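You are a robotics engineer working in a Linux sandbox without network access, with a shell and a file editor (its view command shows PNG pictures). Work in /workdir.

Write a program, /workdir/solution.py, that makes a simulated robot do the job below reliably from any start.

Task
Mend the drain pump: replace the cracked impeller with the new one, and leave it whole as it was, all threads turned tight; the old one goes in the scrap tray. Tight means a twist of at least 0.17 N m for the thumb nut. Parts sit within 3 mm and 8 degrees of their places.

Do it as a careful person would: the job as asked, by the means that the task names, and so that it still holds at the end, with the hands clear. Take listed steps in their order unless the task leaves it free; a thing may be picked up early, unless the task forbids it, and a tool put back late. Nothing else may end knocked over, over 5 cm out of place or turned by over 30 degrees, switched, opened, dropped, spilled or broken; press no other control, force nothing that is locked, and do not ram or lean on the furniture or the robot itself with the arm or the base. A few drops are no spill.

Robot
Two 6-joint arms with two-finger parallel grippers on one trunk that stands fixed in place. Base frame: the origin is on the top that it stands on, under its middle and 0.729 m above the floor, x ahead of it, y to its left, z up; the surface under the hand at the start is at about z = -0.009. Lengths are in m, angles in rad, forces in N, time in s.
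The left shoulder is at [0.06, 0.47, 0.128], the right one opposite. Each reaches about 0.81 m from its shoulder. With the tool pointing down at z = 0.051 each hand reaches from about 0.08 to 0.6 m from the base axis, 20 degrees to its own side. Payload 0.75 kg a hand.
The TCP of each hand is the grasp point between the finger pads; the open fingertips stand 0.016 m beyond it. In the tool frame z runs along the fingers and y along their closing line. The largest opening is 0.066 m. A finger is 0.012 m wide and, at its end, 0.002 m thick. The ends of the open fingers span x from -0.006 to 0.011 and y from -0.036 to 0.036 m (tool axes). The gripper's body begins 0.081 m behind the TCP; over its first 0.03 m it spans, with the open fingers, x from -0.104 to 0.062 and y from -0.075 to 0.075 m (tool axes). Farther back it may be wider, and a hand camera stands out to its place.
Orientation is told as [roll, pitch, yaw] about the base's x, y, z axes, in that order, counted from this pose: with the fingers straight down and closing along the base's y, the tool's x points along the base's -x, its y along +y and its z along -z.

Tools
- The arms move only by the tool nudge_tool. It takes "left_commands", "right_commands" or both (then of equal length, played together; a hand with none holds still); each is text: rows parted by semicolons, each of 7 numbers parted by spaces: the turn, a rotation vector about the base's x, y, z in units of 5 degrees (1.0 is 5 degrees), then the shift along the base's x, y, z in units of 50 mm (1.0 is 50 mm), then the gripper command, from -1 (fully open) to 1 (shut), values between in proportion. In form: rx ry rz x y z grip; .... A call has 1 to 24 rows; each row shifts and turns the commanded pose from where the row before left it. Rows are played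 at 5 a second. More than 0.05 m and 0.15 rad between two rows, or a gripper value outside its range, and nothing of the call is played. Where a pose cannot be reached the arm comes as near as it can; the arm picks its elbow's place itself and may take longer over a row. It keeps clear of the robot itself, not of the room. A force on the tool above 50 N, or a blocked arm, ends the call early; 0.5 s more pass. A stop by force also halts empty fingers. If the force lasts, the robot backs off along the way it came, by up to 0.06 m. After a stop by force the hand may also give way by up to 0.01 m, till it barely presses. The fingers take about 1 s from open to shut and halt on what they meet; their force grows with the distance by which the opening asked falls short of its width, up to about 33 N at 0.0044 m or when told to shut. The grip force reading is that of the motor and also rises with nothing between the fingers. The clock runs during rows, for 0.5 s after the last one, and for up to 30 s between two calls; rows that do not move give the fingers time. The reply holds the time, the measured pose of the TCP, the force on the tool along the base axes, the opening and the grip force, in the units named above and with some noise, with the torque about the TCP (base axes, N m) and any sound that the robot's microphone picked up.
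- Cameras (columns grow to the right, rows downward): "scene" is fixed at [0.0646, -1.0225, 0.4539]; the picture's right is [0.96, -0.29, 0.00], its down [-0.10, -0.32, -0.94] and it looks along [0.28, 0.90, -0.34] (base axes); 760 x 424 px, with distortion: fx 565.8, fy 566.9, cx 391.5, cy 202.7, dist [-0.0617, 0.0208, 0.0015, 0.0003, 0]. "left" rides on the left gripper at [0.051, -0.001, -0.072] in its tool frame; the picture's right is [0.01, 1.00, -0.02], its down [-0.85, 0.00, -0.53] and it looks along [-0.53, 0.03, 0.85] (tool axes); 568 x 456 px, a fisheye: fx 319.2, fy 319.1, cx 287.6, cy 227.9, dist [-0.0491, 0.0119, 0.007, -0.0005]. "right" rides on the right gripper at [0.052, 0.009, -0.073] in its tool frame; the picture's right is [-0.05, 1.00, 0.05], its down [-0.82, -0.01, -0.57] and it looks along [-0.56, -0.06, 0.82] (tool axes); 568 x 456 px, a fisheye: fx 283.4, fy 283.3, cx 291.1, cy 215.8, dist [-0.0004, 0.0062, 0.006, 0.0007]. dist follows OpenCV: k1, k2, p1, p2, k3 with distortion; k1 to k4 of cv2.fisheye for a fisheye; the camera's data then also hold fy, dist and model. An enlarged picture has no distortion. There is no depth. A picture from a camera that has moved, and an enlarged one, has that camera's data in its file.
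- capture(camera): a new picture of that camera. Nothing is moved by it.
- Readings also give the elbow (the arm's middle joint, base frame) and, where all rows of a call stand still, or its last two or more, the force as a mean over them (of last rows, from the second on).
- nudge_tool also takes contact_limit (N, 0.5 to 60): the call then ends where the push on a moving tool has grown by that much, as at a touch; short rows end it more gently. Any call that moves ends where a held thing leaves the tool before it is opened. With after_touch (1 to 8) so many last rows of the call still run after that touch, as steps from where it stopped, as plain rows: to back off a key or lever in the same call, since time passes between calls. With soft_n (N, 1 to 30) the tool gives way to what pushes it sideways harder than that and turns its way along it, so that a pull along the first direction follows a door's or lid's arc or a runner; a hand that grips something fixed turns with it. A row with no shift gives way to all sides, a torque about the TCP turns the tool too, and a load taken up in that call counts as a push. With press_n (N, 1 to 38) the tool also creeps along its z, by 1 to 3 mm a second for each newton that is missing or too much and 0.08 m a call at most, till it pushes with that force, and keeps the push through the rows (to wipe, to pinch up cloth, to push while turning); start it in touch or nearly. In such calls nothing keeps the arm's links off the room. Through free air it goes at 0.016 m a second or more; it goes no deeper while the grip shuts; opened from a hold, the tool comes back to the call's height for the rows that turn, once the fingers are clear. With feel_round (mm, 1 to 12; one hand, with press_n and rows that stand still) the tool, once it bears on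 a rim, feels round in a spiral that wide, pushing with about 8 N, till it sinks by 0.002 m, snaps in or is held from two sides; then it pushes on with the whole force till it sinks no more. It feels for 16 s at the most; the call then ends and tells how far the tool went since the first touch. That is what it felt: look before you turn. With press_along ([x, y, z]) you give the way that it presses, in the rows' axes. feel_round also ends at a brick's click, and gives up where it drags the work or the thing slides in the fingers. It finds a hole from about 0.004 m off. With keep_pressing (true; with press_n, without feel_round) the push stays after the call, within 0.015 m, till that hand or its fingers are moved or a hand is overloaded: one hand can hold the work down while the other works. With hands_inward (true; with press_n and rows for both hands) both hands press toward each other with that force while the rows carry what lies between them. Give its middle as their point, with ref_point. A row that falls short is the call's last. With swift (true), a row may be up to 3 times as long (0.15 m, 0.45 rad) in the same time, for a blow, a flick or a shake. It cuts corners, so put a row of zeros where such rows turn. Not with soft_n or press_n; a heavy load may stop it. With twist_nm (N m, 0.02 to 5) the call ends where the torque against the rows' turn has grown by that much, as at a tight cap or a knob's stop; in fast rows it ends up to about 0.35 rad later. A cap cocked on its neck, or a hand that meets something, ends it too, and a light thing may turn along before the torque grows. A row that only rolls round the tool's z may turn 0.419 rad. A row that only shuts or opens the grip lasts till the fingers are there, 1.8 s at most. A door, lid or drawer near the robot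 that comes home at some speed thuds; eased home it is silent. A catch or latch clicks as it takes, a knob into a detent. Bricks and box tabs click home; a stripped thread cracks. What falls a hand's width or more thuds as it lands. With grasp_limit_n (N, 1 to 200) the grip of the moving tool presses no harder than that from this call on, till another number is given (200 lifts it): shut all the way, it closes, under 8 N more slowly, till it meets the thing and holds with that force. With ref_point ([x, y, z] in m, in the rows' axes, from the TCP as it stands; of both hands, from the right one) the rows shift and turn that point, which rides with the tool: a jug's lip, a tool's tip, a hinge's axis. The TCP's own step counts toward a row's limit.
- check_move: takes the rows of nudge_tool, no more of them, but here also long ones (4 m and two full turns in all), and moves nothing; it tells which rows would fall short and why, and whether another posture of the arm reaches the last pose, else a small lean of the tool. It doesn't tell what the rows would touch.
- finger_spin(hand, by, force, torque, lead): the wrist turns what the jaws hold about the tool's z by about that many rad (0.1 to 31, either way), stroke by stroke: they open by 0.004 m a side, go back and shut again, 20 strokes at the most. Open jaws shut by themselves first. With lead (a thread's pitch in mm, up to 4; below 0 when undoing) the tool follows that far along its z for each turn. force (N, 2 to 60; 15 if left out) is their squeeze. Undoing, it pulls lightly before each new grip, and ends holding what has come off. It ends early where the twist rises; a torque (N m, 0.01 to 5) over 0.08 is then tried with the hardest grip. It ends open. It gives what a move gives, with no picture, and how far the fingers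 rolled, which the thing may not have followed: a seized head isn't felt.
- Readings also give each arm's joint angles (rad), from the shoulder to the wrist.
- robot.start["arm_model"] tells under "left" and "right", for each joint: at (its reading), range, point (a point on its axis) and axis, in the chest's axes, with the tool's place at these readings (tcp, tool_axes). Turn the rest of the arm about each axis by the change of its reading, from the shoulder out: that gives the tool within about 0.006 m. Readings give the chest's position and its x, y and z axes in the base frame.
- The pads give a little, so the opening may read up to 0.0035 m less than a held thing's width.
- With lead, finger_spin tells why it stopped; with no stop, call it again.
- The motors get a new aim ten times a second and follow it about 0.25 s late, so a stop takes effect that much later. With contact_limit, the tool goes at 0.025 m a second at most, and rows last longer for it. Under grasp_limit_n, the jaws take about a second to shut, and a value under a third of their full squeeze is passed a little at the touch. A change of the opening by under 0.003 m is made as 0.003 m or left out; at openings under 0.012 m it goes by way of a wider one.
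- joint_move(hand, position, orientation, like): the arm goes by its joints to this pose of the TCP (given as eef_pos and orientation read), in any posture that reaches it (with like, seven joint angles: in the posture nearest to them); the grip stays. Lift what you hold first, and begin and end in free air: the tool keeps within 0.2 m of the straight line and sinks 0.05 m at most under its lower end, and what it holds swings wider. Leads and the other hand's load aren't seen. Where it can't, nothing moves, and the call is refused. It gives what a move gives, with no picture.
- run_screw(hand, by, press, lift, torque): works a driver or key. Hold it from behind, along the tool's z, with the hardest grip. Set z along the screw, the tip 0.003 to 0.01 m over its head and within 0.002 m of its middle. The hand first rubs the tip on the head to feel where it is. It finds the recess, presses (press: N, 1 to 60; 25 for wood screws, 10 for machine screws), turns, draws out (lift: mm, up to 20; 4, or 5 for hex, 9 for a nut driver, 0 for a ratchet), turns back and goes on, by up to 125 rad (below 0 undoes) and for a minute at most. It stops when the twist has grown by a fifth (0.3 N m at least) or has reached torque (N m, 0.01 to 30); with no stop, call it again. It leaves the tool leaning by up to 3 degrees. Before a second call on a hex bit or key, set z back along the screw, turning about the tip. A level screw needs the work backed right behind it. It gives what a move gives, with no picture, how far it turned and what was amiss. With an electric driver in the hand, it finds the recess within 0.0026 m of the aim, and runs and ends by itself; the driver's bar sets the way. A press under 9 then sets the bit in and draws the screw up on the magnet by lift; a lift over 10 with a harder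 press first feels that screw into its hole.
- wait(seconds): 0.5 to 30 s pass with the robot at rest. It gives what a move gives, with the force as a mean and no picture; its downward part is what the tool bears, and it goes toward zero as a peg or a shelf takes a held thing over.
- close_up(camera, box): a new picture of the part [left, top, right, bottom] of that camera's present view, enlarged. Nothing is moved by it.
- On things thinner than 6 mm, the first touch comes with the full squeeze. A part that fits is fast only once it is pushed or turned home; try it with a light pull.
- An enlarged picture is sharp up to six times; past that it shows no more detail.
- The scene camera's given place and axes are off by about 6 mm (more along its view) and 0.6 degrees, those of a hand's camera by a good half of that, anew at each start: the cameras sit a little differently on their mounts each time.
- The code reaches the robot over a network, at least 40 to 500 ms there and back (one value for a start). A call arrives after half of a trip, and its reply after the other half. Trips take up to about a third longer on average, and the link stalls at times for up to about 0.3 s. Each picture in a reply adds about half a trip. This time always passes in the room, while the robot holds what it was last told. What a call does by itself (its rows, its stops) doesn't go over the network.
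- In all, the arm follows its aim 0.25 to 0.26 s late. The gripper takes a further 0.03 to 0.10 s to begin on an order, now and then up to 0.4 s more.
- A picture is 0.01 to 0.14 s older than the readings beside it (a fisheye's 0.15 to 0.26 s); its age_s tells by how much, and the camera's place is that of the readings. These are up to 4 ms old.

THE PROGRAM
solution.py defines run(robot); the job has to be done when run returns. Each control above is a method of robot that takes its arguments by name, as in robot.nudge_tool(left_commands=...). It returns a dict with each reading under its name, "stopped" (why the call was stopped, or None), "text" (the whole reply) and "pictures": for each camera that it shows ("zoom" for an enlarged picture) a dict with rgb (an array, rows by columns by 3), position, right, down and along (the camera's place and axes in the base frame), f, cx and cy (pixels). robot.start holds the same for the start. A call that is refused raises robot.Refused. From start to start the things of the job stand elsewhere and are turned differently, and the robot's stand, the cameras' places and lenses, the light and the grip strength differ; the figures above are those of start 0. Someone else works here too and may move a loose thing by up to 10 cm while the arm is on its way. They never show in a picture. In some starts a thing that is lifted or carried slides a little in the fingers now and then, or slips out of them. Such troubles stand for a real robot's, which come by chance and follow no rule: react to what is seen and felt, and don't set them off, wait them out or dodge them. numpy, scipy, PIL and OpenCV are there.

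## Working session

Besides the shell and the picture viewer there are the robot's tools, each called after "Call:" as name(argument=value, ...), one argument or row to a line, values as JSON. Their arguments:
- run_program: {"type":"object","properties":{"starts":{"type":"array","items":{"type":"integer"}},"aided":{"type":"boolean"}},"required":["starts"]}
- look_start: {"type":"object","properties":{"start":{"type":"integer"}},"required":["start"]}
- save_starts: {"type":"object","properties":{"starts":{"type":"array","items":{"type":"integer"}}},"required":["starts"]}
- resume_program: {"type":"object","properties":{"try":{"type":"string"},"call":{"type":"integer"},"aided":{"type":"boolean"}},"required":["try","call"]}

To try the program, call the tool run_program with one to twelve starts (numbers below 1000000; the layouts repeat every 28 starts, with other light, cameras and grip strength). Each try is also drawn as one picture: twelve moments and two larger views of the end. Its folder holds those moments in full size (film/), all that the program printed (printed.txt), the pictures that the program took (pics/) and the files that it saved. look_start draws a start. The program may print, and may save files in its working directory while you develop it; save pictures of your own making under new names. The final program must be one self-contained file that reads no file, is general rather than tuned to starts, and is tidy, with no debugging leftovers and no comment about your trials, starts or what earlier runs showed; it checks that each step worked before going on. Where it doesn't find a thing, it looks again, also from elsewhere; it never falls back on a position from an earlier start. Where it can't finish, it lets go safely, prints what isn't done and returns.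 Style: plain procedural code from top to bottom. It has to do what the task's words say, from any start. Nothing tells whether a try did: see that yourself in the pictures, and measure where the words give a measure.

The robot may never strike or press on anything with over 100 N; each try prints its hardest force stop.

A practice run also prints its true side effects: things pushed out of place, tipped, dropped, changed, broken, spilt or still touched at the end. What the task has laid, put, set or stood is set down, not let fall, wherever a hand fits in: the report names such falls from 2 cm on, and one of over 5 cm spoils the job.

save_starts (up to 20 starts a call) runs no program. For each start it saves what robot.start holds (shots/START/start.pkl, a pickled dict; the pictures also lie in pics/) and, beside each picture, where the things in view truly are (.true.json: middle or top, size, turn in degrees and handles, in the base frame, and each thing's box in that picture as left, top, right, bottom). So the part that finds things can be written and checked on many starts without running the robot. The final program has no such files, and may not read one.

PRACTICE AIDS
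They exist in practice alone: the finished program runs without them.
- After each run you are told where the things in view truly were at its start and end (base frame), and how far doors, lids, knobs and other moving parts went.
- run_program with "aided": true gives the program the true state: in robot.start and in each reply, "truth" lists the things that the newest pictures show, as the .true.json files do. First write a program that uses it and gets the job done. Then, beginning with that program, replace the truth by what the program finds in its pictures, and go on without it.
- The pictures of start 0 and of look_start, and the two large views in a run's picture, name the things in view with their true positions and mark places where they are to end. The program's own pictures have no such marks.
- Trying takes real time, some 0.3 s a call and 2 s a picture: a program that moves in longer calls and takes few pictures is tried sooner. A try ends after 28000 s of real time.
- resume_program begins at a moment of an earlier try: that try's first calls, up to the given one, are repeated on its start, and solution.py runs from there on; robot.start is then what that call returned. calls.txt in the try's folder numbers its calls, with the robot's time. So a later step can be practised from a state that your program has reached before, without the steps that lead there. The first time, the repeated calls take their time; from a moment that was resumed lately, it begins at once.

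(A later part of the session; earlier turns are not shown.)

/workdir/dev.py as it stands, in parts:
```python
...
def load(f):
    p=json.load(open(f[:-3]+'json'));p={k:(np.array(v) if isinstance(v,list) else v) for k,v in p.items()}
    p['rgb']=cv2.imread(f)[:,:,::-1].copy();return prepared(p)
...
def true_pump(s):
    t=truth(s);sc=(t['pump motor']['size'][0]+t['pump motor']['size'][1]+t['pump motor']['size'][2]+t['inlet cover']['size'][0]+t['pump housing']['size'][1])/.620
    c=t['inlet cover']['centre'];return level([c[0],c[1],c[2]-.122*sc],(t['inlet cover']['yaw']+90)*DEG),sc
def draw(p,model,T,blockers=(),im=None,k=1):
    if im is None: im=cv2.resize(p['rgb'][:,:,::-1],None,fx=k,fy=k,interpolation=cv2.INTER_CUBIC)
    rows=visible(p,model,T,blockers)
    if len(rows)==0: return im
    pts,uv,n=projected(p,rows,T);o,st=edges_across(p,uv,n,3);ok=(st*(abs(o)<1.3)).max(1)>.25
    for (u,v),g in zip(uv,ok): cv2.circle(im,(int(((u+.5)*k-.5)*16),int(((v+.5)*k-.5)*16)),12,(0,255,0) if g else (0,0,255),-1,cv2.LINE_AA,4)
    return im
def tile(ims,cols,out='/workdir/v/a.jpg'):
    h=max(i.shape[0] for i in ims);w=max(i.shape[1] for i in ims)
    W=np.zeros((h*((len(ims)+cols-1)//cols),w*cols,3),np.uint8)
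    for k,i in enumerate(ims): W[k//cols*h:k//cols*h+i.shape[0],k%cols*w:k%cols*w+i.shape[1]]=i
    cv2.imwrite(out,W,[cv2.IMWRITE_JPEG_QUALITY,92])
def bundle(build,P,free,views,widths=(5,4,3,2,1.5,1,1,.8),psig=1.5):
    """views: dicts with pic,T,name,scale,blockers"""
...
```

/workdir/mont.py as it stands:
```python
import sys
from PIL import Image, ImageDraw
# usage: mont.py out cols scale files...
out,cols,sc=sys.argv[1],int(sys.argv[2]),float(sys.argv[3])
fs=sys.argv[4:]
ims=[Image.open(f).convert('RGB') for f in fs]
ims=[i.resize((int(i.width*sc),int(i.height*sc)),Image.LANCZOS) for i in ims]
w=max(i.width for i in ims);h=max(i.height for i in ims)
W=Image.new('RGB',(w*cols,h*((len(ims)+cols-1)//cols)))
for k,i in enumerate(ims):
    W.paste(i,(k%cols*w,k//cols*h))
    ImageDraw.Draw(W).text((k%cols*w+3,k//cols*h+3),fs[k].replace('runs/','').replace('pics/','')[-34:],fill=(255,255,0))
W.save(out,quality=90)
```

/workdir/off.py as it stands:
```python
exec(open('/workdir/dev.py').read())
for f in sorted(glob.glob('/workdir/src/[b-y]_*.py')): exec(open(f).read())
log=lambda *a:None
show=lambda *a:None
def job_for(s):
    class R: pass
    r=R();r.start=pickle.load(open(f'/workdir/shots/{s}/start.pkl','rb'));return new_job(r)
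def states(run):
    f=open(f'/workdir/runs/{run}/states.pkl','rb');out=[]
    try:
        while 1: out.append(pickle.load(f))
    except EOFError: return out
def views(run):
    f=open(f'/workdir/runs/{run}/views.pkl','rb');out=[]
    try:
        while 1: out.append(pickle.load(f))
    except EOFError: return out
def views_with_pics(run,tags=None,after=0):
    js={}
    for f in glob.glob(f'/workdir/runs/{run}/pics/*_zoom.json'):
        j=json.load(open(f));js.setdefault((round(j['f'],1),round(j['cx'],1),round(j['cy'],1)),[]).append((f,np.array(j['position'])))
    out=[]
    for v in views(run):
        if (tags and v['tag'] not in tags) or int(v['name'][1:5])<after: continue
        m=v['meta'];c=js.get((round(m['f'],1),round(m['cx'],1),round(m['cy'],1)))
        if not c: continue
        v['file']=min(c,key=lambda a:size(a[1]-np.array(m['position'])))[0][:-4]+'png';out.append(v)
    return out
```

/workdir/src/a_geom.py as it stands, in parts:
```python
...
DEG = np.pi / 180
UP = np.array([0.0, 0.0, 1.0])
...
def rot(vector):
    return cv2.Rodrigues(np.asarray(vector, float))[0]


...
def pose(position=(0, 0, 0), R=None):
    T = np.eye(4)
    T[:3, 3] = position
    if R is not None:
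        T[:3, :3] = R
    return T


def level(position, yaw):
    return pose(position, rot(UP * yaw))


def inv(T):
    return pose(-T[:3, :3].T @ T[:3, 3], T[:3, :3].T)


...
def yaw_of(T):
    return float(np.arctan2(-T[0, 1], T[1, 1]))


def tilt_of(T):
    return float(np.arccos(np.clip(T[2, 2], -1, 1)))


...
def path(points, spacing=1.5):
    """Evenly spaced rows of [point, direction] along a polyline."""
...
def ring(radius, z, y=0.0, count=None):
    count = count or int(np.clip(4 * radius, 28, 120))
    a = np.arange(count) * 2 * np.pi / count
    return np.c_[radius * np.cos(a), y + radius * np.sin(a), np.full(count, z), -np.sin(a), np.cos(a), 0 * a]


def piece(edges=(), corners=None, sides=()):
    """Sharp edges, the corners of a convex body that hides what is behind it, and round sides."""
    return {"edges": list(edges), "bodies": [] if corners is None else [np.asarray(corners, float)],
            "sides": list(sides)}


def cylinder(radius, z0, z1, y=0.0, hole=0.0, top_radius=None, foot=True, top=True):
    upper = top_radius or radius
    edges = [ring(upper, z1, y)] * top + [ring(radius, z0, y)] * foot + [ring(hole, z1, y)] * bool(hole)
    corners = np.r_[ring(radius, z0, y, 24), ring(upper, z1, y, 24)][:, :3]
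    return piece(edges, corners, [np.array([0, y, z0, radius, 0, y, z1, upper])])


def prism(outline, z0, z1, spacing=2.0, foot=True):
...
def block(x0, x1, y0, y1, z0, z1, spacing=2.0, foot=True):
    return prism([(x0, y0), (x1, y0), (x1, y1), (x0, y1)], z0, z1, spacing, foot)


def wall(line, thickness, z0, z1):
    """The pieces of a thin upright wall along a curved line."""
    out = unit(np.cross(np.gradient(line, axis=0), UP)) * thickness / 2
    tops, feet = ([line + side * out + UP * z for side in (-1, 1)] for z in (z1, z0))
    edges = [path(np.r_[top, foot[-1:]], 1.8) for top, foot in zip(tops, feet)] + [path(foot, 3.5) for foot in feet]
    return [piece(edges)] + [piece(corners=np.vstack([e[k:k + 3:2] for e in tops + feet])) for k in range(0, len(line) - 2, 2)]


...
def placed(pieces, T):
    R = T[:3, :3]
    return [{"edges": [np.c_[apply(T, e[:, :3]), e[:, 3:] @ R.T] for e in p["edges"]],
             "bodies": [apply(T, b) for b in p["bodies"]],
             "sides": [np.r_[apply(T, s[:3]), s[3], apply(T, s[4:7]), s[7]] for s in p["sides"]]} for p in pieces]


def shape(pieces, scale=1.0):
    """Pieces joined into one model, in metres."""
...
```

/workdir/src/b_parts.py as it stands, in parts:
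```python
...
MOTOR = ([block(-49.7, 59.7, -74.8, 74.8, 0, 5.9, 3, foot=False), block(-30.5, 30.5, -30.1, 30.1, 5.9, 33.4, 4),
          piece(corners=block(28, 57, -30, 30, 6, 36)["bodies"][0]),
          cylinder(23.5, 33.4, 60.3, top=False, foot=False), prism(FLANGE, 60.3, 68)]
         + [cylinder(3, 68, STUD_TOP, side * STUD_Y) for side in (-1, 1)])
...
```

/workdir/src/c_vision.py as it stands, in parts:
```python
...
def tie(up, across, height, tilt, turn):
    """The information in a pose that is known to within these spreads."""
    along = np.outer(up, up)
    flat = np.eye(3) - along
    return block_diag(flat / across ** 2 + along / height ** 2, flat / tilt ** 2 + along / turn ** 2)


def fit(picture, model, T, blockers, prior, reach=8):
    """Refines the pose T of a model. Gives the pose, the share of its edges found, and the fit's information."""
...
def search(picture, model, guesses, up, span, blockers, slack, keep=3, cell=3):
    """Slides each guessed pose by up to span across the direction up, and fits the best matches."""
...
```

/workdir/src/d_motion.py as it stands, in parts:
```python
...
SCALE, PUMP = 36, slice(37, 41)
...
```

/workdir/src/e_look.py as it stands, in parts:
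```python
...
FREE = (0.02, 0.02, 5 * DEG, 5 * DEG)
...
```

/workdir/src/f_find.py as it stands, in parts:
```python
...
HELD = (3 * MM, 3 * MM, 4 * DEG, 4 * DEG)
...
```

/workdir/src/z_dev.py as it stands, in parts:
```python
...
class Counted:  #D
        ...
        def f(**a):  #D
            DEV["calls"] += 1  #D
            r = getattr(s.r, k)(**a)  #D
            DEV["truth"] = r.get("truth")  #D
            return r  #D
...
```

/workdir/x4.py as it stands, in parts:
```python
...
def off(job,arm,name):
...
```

View /workdir/v/a.jpg

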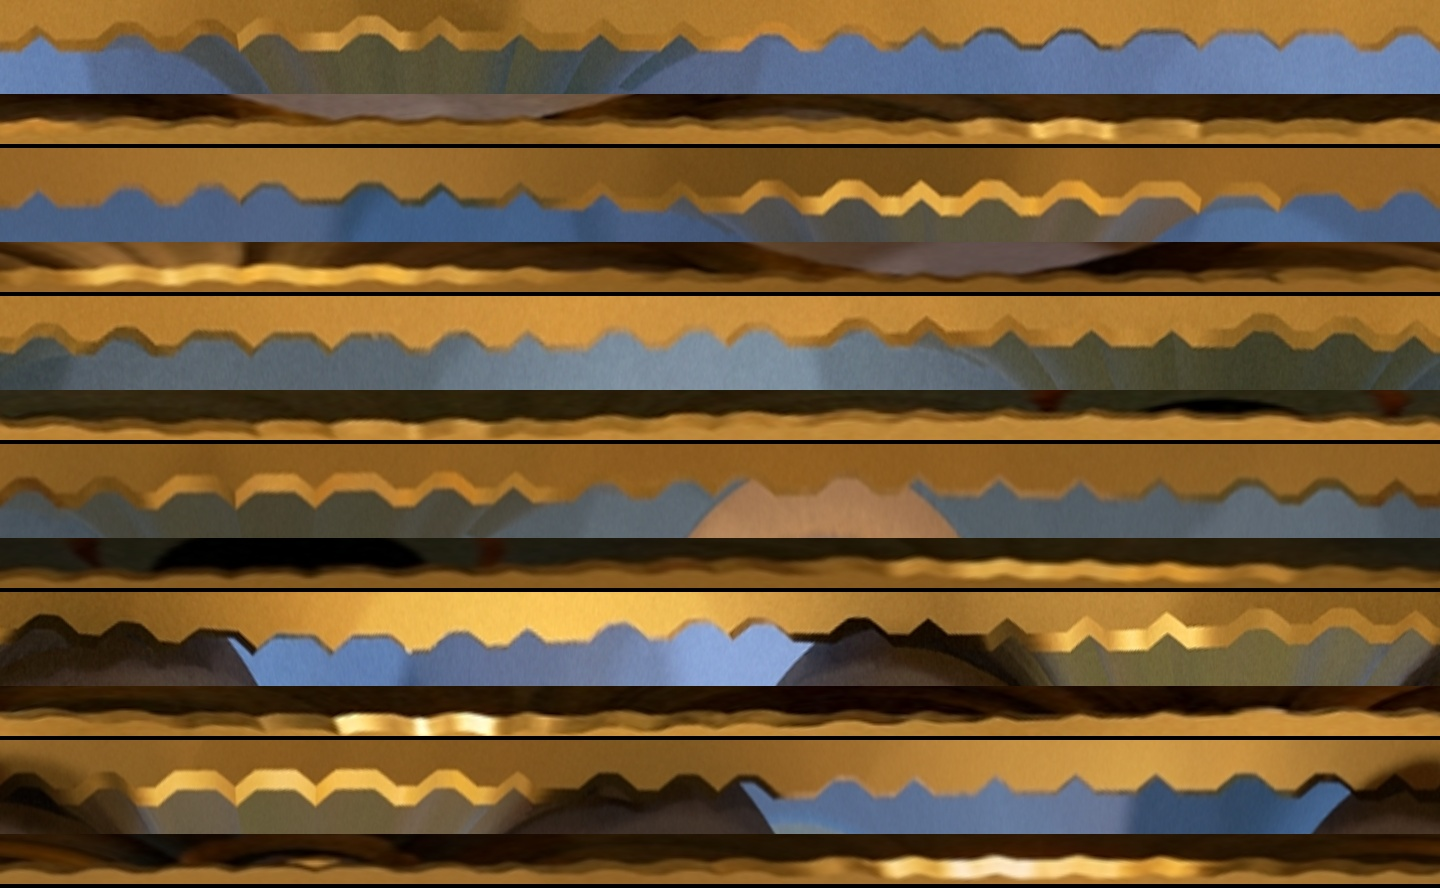

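```bash
cd /workdir && cat > t.py <<'EOF'
exec(open('/workdir/off.py').read())
tr=[2,6,7,10,11,13,14,18,19,22,26,30,34,38,39,42,43,46,49,50,53,54,57,58,59,61,62,63,65,66,67,70,71]
K=np.zeros(72);K[tr]=1;print(''.join('_' if k else '^' for k in K))
def kn(r,z,d,sp):
    p=ring(1,0,0,72)[:,:3]*r*(1-d*K)[:,None]+UP*z
    return path(np.r_[p,p[:1]],sp)
def build(P):
    d=P['d']/100
    return {'n':[piece([kn(P['r1'],16,d,P['r1']/24),kn(P['r2'],P['z2'],d,P['r2']/24),kn(P['r2'],P['z3'],d,P['r2']/24),kn(P['h1'],16,d,P['h1']/8),kn(P['h2'],P['z2'],d,P['h2']/8)],cylinder(12.05,5.8,15.9)['bodies'][0])]}
P=dict(r1=12.2,r2=12.5,z2=15.7,z3=5.8,h1=3.5,h2=3.2,d=3.5)
V=[];ims=[]
for run in ['014_start27','014_start8']:
  for v in views_with_pics(run,['left nut','right nut']):
    p=load(v['file']);T=v['found']['pose'];m=shape(build(P)['n'],v['scale']);t=time.time()
    fs=search(p,m,[T@level((0,0,0),a*DEG) for a in np.arange(0,360,3)],T[:3,2],.001,v['blockers'],HELD,4,3);f=fs[0]
    r=inv(T)@f['pose'];print(v['name'],[round(g['score'],2) for g in fs],f['count'],(r[:3,3]*1000).round(2),round(yaw_of(r)/DEG,1),round(tilt_of(r)/DEG,1),'%.2f s'%(time.time()-t))
    V.append(dict(pic=p,T=f['pose'],name='n',scale=v['scale'],blockers=v['blockers']))
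bundle(build,P,list(P),V,(3,2,1.5,1,1,.8))
for v in V:
    m=shape(build(P)['n'],v['scale']);f=fit(v['pic'],m,v['T'],v['blockers'],tie(v['T'][:3,2],*HELD));print(round(f['score'],2),np.sqrt(np.diag(np.linalg.inv(f['info'])))*1000)
    ims.append(draw(v['pic'],m,f['pose'],v['blockers']))
tile([ims[i] for i in (0,1,4,10,11,19)],3)
EOF
python3 t.py
```

```text
^^_^^^__^^__^__^^^__^^_^^^_^^^_^^^_^^^__^^__^^_^^__^^__^^___^___^___^^__
d0027_013_left_nut [0.58, 0.5, 0.44, 0.4] 435 [ 0.37 -0.61 -1.02] 0.0 1.6 0.49 s
d0086_017_left_nut [0.65, 0.47, 0.46, 0.45] 412 [ 0.52  0.42 -0.05] 121.8 2.5 0.46 s
d0088_018_left_nut [0.65, 0.49, 0.48, 0.46] 413 [ 0.51  0.43 -0.07] 121.7 2.6 0.47 s
d0091_019_left_nut [0.64, 0.63, 0.48, 0.44] 411 [0.49 0.22 0.38] 121.7 1.8 0.46 s
d0097_020_left_nut [0.63, 0.53, 0.49, 0.48] 435 [ 0.14  0.22 -0.51] 122.4 1.0 0.49 s
d0102_022_right_nut [0.59, 0.47, 0.43, 0.41] 435 [-0.51 -0.77  1.43] 0.1 1.3 0.50 s
d0155_026_right_nut [0.62, 0.61, 0.51, 0.49] 402 [0.08 0.76 0.96] 118.8 0.7 0.42 s
d0157_027_right_nut [0.61, 0.6, 0.53, 0.51] 402 [0.09 0.8  1.01] 118.7 0.8 0.42 s
d0160_028_right_nut [0.66, 0.65, 0.52, 0.52] 403 [0.3  0.86 0.96] 118.7 1.5 0.44 s
d0166_029_right_nut [0.63, 0.63, 0.55, 0.53] 438 [0.41 0.37 0.61] 119.4 1.2 0.45 s
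d0027_013_left_nut [0.64, 0.52, 0.48, 0.48] 438 [ 0.21 -0.4  -1.18] 0.1 0.9 0.44 s
d0083_017_left_nut [0.69, 0.68, 0.53, 0.48] 361 [ 0.11 -0.45  0.43] 106.2 0.9 0.38 s
d0085_018_left_nut [0.68, 0.67, 0.53, 0.51] 359 [ 0.5  -0.43  1.06] 106.3 0.3 0.38 s
d0088_019_left_nut [0.68, 0.64, 0.5, 0.44] 361 [ 0.58 -0.65  1.21] 106.1 0.8 0.37 s
d0094_020_left_nut [0.75, 0.62, 0.53, 0.5] 438 [-0.39  0.22 -1.31] 105.6 1.1 0.43 s
d0099_022_right_nut [0.59, 0.46, 0.44, 0.43] 437 [-0.45 -0.76  1.31] -0.1 1.0 0.42 s
d0160_026_right_nut [0.67, 0.67, 0.55, 0.47] 397 [0.48 0.55 0.67] 85.4 1.9 0.42 s
d0162_027_right_nut [0.68, 0.68, 0.54, 0.48] 397 [0.13 0.83 0.75] 85.4 1.6 0.40 s
d0165_028_right_nut [0.67, 0.65, 0.51, 0.49] 398 [0.41 0.6  0.75] 85.4 1.3 0.40 s
d0171_029_right_nut [0.65, 0.65, 0.57, 0.53] 440 [-0.05 -0.36 -1.16] 86.1 0.9 0.43 s
r1=12.11(0.26) r2=12.50(0.26) z2=15.49(0.01) z3=5.35(0.23) h1=3.66(0.08) h2=3.20(1.50) d=3.95(0.03)
0.49 [0.0368 0.0304 0.0782 2.2421 3.1135 1.9402]
0.93 [0.0304 0.0162 0.06   1.4728 2.2248 1.4268]
0.93 [0.03   0.0161 0.0598 1.469  2.1992 1.4239]
0.9 [0.0314 0.0167 0.0607 1.5161 2.2898 1.5011]
0.85 [0.0422 0.0297 0.0826 2.0413 2.8737 1.8841]
0.83 [0.0315 0.0215 0.0638 1.6493 2.2395 1.4342]
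0.9 [0.0317 0.0189 0.0581 1.5765 2.3512 1.4804]
0.89 [0.0314 0.0187 0.0572 1.5603 2.3287 1.4715]
0.93 [0.0303 0.0186 0.0568 1.5546 2.2698 1.4503]
0.79 [0.041  0.0298 0.0856 2.1045 2.9156 1.8381]
0.9 [0.0288 0.0196 0.0596 1.6282 2.1934 1.4064]
0.96 [0.0293 0.0178 0.0631 1.5661 2.2658 1.605 ]
0.95 [0.0297 0.018  0.0639 1.5765 2.2904 1.6308]
0.97 [0.0309 0.0179 0.0635 1.5569 2.3438 1.6223]
0.93 [0.0367 0.0259 0.0791 2.0645 2.7672 1.7524]
0.86 [0.0278 0.0191 0.0656 1.6147 2.1218 1.4051]
0.93 [0.0283 0.0175 0.0614 1.5262 2.2609 1.4781]
0.93 [0.0282 0.0174 0.0612 1.5213 2.2546 1.4711]
0.94 [0.0283 0.0174 0.0611 1.5227 2.2915 1.4762]
0.82 [0.0386 0.0293 0.086  2.1793 2.8918 1.8846]
```

View /workdir/v/a.jpg

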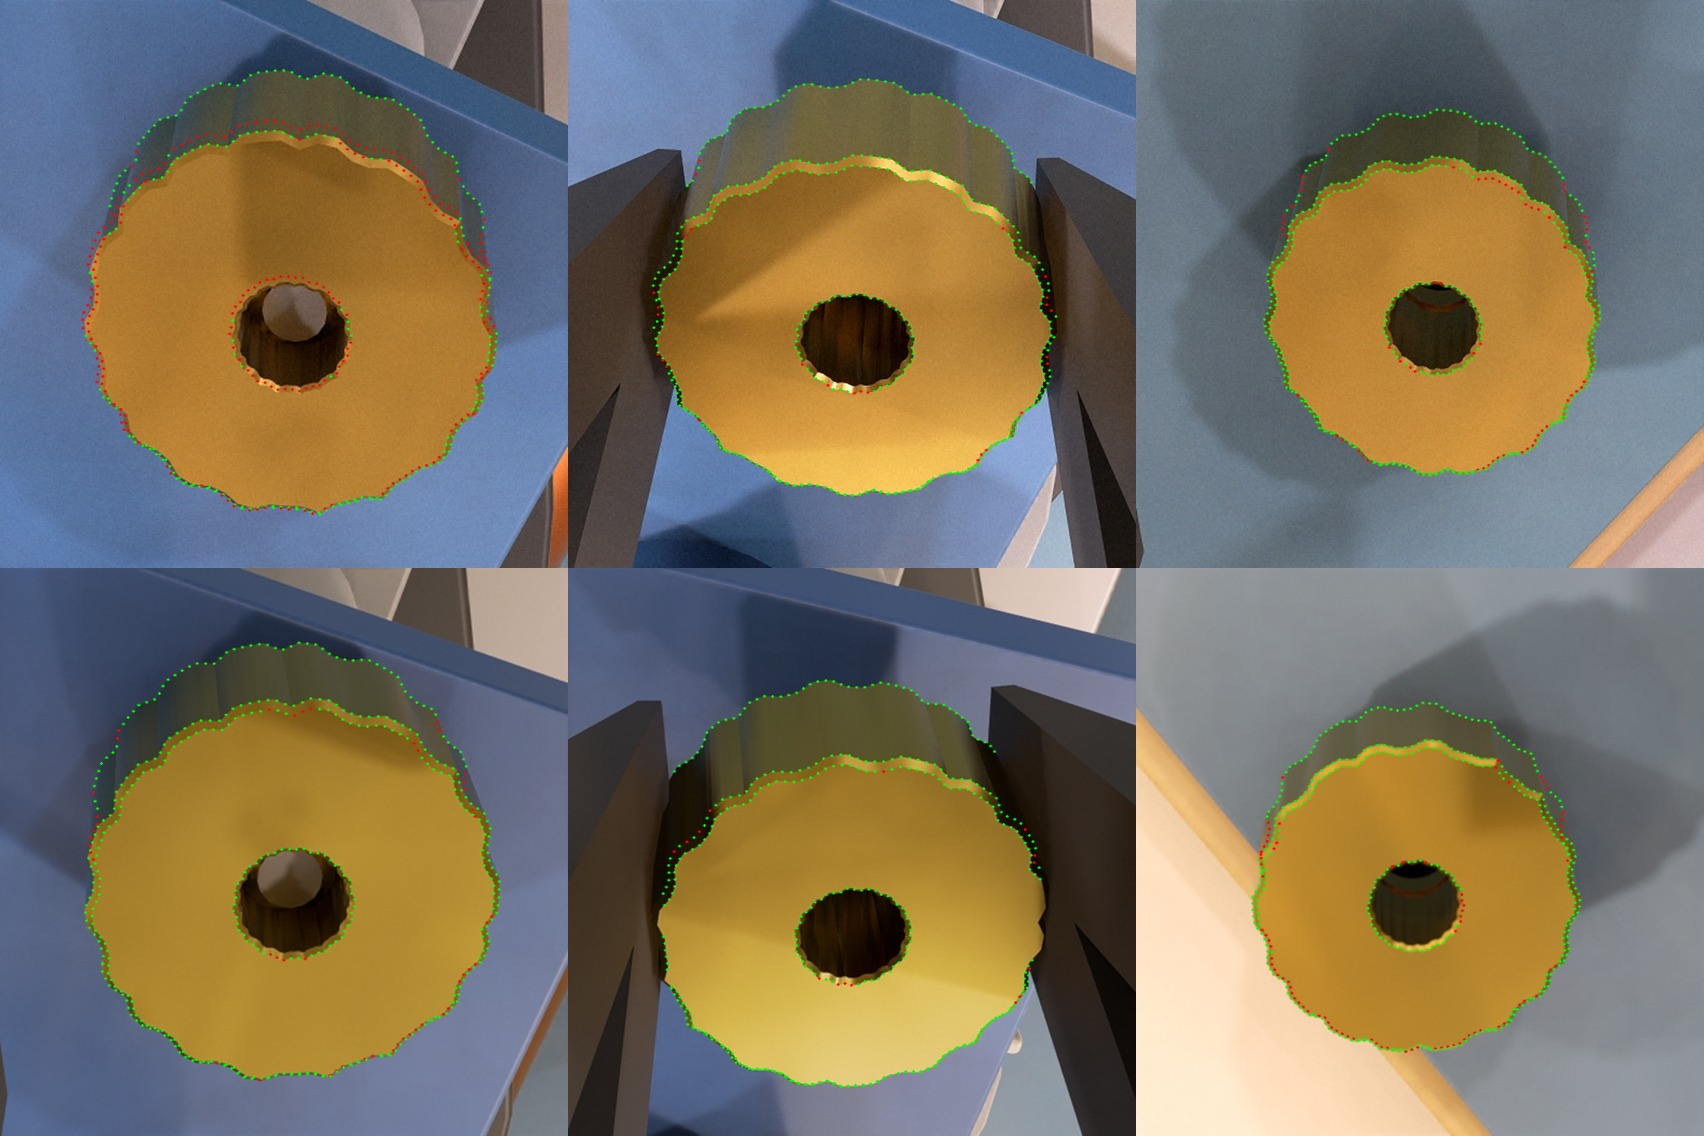

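```bash
cd /workdir && grep -E "SEAT|hold (cover|housing)|shut" runs/014_start27/log.txt | tail -20 | cut -c1-200; grep -E "SEAT|hold (cover|housing)" runs/014_start8/log.txt | cut -c1-200; grep -m3 "TRUE.*nut" runs/014_start27/log.txt; python3 mont.py v/a.jpg 3 0.95 runs/014_start27/{d0171_031_cover,d0178_032_cover,d0186_037_pump,d0207_045_housing,d0223_052_housing,d0222_051_pump}.jpg
```

```text
[130]   * shut right tip [ -0.7 -54.8 119.6] lean [-0.7 -0.1] F [-1.5 -1.3 -0.2] M [ 0.   -0.03  0.03] gap 0.0237 lead [-1. -7.  3.  2. -6. -0.]
[137]   * shut right tip [ -0.3 -53.7 119.7] lean [ 0.2 -0.1] F [ 0.8 -0.2  0.3] M [0.02 0.01 0.04] gap 0.0237 lead [ 6. -9.  0.  0. -2.  3.]
[141]   * shut right tip [ -0.6 -54.5 120.8] lean [-0.1 -0.1] F [-1.4 -2.2  0.1] M [-0.02 -0.09  0.05] gap 0.0227 lead [ 1. -5. -1. -2. -3.  6.]
[146]   * shut right tip [ -0.4 -53.3 121.2] lean [0.1 0.2] F [-1.3 -1.9  0.2] M [-0.02  0.1   0.06] gap 0.023 lead [  4.  10. -11.   1.   8.   2.]
[153]   * shut right tip [ -0.8 -53.5 123.6] lean [0.3 0.2] F [3.4 4.4 0.5] M [ 0.    0.   -0.01] gap 0.0237 lead [  3. -10.  -3.   6.   5.  -0.]
[171]   SEAT [-0.   0.3 -0.1  1.7  1.  -0.7]
[177]   * shut left tip [  1.5  -2.8 121.5] lean [ 1.7 -4.2] F [ 3.2 -5.3  0.9] M [0.11 0.01 0.  ] gap 0.0253 lead [  0. -17.   2.   3.   2.  -3.]
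[178]    hold cover [-0.2  0.2 -0.   1.2  2.  -1.5]
[181]    hold cover [-0.  -0.   0.   0.1 -0.4 -0.2]
[184]    hold cover [-0.1 -0.   0.1 -0.2 -0.8 -0.3]
[187]    hold cover [-0.  -0.   0.   0.8 -0.6  0.5]
[189]    hold cover [ 0.1  0.  -0.   0.6  1.6  1.4]
[207]   SEAT [ 0.1  0.1  0.3  4.2  0.8 -0.1]
[213]   * shut left tip [ 1.5 -2.5 94.2] lean [ 1.8 -4.9] F [ 2.2 -2.4 -0.7] M [ 0.15  0.04 -0.04] gap 0.0429 lead [  3. -19.   4.  -1.  -4.   3.]
[214]    hold housing [-0.5  0.4  0.1  1.1  5.   0.3]
[217]    hold housing [-0.1  0.   0.   0.7 -0.6  1.1]
[220]    hold housing [-0.  -0.   0.  -0.4 -0.9 -0.2]
[223]    hold housing [ 0.   0.  -0.  -1.4  0.4  0.2]
[226]    hold housing [-0.  -0.   0.   0.6 -0.   0.4]
[228]    hold housing [-0.  -0.   0.   0.4 -0.1  0.4]
[176]   SEAT [ 0.  -0.1  0.2  0.6  3.5 -1.8]
[187]    hold cover [ 0.7  0.3  0.1  0.9  3.1 -1. ]
[190]    hold cover [-0.  -0.  -0.   0.7 -0.3  0.3]
[193]    hold cover [-0.  -0.  -0.  -0.  -1.4 -0.5]
[196]    hold cover [ 0.   0.   0.  -0.1  0.4 -0.2]
[198]    hold cover [-0.   0.   0.1 -0.6  0.7 -0.4]
[216]   SEAT [ 0.3 -0.8  1.4 -3.4 -1.3 -0.4]
[224]    hold housing [ 2.   0.2  1.6  0.9  5.4 -1.3]
[227]    hold housing [-0.   0.   0.  -1.6 -0.6  0.4]
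[230]    hold housing [ 0.  -0.   0.   0.5 -0.1 -0.3]
[233]    hold housing [ 0.   0.   0.   0.   0.1 -0.2]
[236]    hold housing [-0.  -0.   0.   1.   0.2  0.1]
[238]    hold housing [-0.   0.  -0.  -1.8 -0.7  0.3]
[27]    TRUE thumb nut [0.26, 0.04, 0.133] -88.0 0 [0.125, 0.14] [0.025, 0.025, 0.016]
[27]    TRUE thumb nut [0.263, -0.064, 0.133] -88.0 0 [0.125, 0.141] [0.025, 0.025, 0.016]
[88]    TRUE thumb nut [0.26, 0.041, 0.142] -163.0 1 [0.134, 0.15] [0.025, 0.025, 0.016]
```

View /workdir/v/a.jpg

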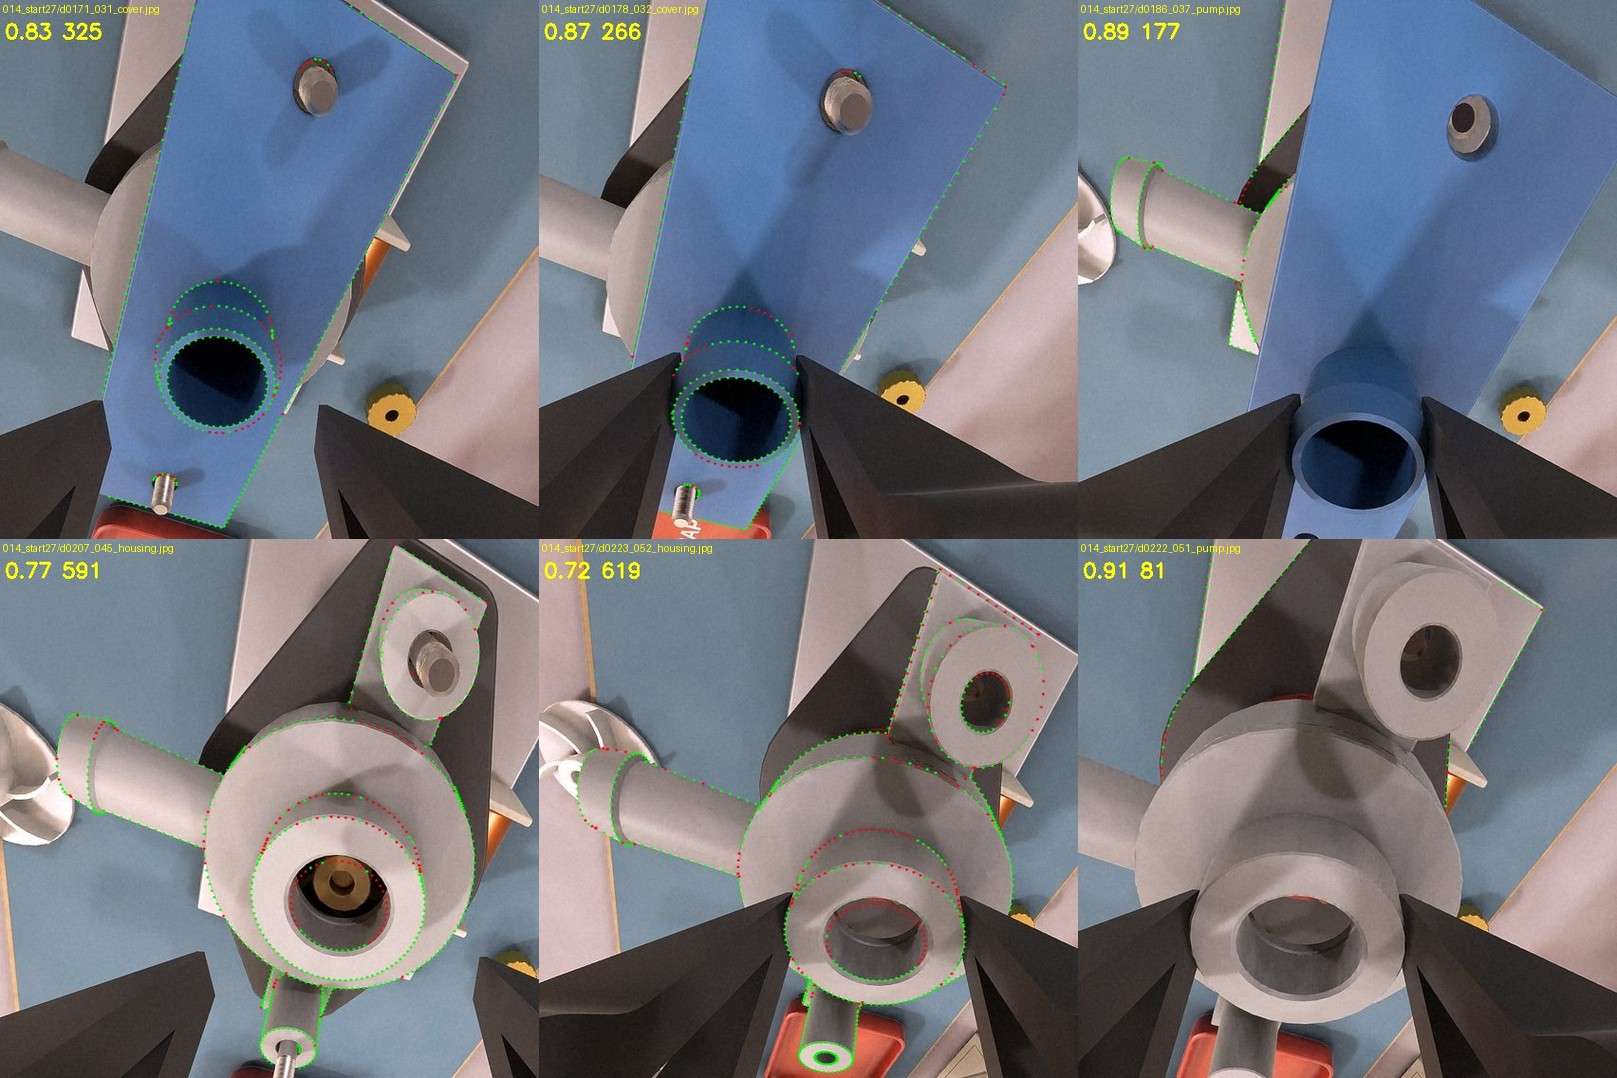

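```bash
cd /workdir && cat > refit.py <<'EOF'
exec(open('/workdir/off.py').read())
P=dict(cx=23.9,cy=63.9,ch=7.7,cr=12.9,cz=24.9,cb=14.2,ct=32,ci=10.8,ctr=12.5,chole=3.9,
 hr=36.5,hh=21.6,kr=21.6,kt=38.1,k1=13.4,k2=12.3,k2z=37,ex=11,ey=64,eh=7.6,pr=8.9,pt=38.1,ph=3.9,
 or0=9.55,oz=63,or1=10.7,oe=70.1,oh=7.4,ot=9,oy=11.4,
 o1=32,o1z=69,o2=29,o2z=69,st=126,sr=3,sc=124.8,str=2,fr=44,fy=58.6,fx=8.9,fc=8.4,f0=60.3,
 iz=70.4,ir=26,id=2.2,ihr=8.07,ih=21.25,iho=3.26,iv=12.5,cseat=106.1,b0=-49.7,b1=59.7,by=74.8,bh=5.9)
def build(P):
    g=type('g',(),P)
    C=[block(-g.cx,g.cx,-g.cy,g.cy,0,g.ch),cylinder(g.cr,g.ch,g.cz,top=False),cylinder(g.cb,g.cz,g.ct,hole=g.ci,top_radius=g.ctr),piece([ring(g.chole,g.ch,y) for y in(-52,52)])]
    O=[cylinder(g.or0,36,g.oz,top=False,foot=False),cylinder(g.or1,g.oz,g.oe,hole=g.oh,top_radius=g.ot)]
    H=[cylinder(g.hr,0,g.hh),cylinder(g.kr,g.hh,g.kt,hole=g.k1)]+[block(-g.ex,g.ex,s*35,s*g.ey,0,g.eh) for s in(-1,1)]+[cylinder(g.pr,g.eh,g.pt,s*52,hole=g.ph) for s in(-1,1)]+placed(O,pose((0,0,g.oy),rot((0,-np.pi/2,0))))
    V=wall([rot(UP*(0.527+0.61*t))[:,0]*(7.6+18.2*t) for t in np.linspace(0,1,9)],1.6,g.id,g.iv)
    I=[cylinder(g.ir,0,g.id),cylinder(g.ihr,g.id,g.ih,hole=g.iho,foot=False)]+[p for k in range(6) for p in placed(V,level((0,0,0),k*np.pi/3))]
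    if 'idx' not in globals():
        pts=np.vstack([ring(r,0,y,72)[:,:2]+(x,0) for x,y,r in [(0,0,g.fr)]+[(x,y,g.fc) for x in(-g.fx,g.fx) for y in(-g.fy,g.fy)]]);globals()['idx']=ConvexHull(pts).vertices
    F=np.vstack([ring(r,0,y,72)[:,:2]+(x,0) for x,y,r in [(0,0,g.fr)]+[(x,y,g.fc) for x in(-g.fx,g.fx) for y in(-g.fy,g.fy)]])[idx]
    M=[block(g.b0,g.b1,-g.by,g.by,0,g.bh,3,foot=False)]+MOTOR[1:4]+[prism(F,g.f0,68),piece([ring(g.o1,g.o1z,0,90),ring(g.o2,g.o2z,0,90)])]
    M+=[c for s in(-1,1) for c in(cylinder(g.sr,68,g.sc,s*52,top=False),cylinder(g.sr,g.sc,g.st,s*52,top_radius=g.str,foot=False))]
    out={'cover':C,'housing':H};parts={'old impeller':placed(I,pose((0,0,g.iz))),'housing':placed(H,pose((0,0,68))),'cover':placed(C,pose((0,0,g.cseat)))}
    for n in(1,2,3): out['pump%d'%n]=M+[p for k in list(parts)[:n] for p in parts[k]]
    return out
V=[]
for run in ['014_start27','014_start8']:
    sc=states(run)[1][2]['x'][SCALE];print(sc,true_pump(int(run[9:]))[1])
    for v in views_with_pics(run,['pump','cover','housing'],168):
        n=v['tag'] if v['tag']!='pump' else 'pump%d'%len(v['fitted'])
        if n in('pump4','pump5') or v['found']['count']<250: continue
        V.append(dict(pic=load(v['file']),T=v['found']['pose'],name=n,scale=sc,blockers=v['blockers'],id=v['name']))
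print(len(V))
bundle(build,P,list(P),V,(5,4,3,2,1.5,1,.8))
M=build(P);ims=[]
for v in V:
    m=shape(M[v['name']],v['scale']);f=fit(v['pic'],m,v['T'],v['blockers'],tie(UP,*FREE));print(v['id'],round(f['score'],2),end='; ')
    ims.append(draw(v['pic'],m,f['pose'],v['blockers']))
pick=[i for i,v in enumerate(V) if v['id'] in('d0187_038_cover','d0223_052_housing','d0239_057_pump','d0200_042_pump','d0247_060_pump','d0234_055_housing')]
tile([ims[i] for i in pick[:6]],3)
EOF
time python3 refit.py
```

```text
0.9965467082985707 1.0
0.9491554141557751 0.9467741935483871
53
cx=23.91(0.02) cy=64.02(0.03) ch=6.88(0.52) cr=12.93(0.03) cz=23.88(0.53) cb=14.16(0.04) ct=31.05(0.52) ci=10.87(0.02) ctr=12.50(0.02) chole=4.04(0.02) hr=36.38(0.01) hh=21.44(0.05) kr=21.67(0.01) kt=37.85(0.05) k1=13.74(0.02) k2=12.30(1.50) k2z=37.00(1.50) ex=11.00(0.02) ey=63.87(0.02) eh=7.61(0.07) pr=8.90(0.01) pt=37.63(0.05) ph=3.97(0.01) or0=9.52(0.02) oz=62.93(0.03) or1=10.67(0.02) oe=69.97(0.03) oh=7.35(0.07) ot=8.99(0.03) oy=11.23(0.06) o1=30.92(0.02) o1z=70.73(0.05) o2=28.06(0.02) o2z=70.55(0.06) st=125.89(0.06) sr=2.86(0.01) sc=124.36(0.25) str=2.00(0.01) fr=43.92(0.02) fy=59.07(0.24) fx=9.16(0.14) fc=7.65(0.24) f0=60.34(0.07) iz=70.67(0.08) ir=26.02(0.02) id=1.94(0.09) ihr=7.94(0.03) ih=20.90(0.09) iho=3.44(0.03) iv=12.26(0.08) cseat=106.59(0.53) b0=-49.47(0.03) b1=59.38(0.07) by=74.44(0.04) bh=6.65(0.09)
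d0170_030_pump 0.86; d0171_031_cover 0.87; d0178_032_cover 0.88; d0181_034_cover 0.9; d0184_036_cover 0.92; d0187_038_cover 0.92; d0189_039_cover 0.93; d0195_040_cover 0.88; d0198_041_pump 0.8; d0200_042_pump 0.83; d0202_043_pump 0.83; d0206_044_pump 0.85; d0207_045_housing 0.83; d0214_046_housing 0.79; d0217_048_housing 0.77; d0220_050_housing 0.74; d0223_052_housing 0.77; d0226_053_housing 0.79; d0228_054_housing 0.79; d0234_055_housing 0.85; d0237_056_pump 0.86; d0239_057_pump 0.85; d0241_058_pump 0.87; d0245_059_pump 0.86; d0247_060_pump 0.86; d0249_061_pump 0.84; d0175_030_pump 0.88; d0176_031_cover 0.89; d0187_032_cover 0.92; d0189_033_pump 0.92; d0190_034_cover 0.93; d0193_036_cover 0.92; d0196_038_cover 0.92; d0198_039_cover 0.93; d0204_040_cover 0.92; d0207_041_pump 0.82; d0209_042_pump 0.83; d0211_043_pump 0.85; d0215_044_pump 0.83; d0216_045_housing 0.81; d0224_046_housing 0.8; d0227_048_housing 0.82; d0230_050_housing 0.79; d0233_052_housing 0.8; d0236_054_housing 0.78; d0238_055_housing 0.82; d0244_056_housing 0.81; d0247_057_pump 0.89; d0249_058_pump 0.85; d0251_059_pump 0.89; d0255_060_pump 0.84; d0257_061_pump 0.83; d0259_062_pump 0.85; 
real	0m41.407s
user	1m12.433s
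sys	0m0.695s
```

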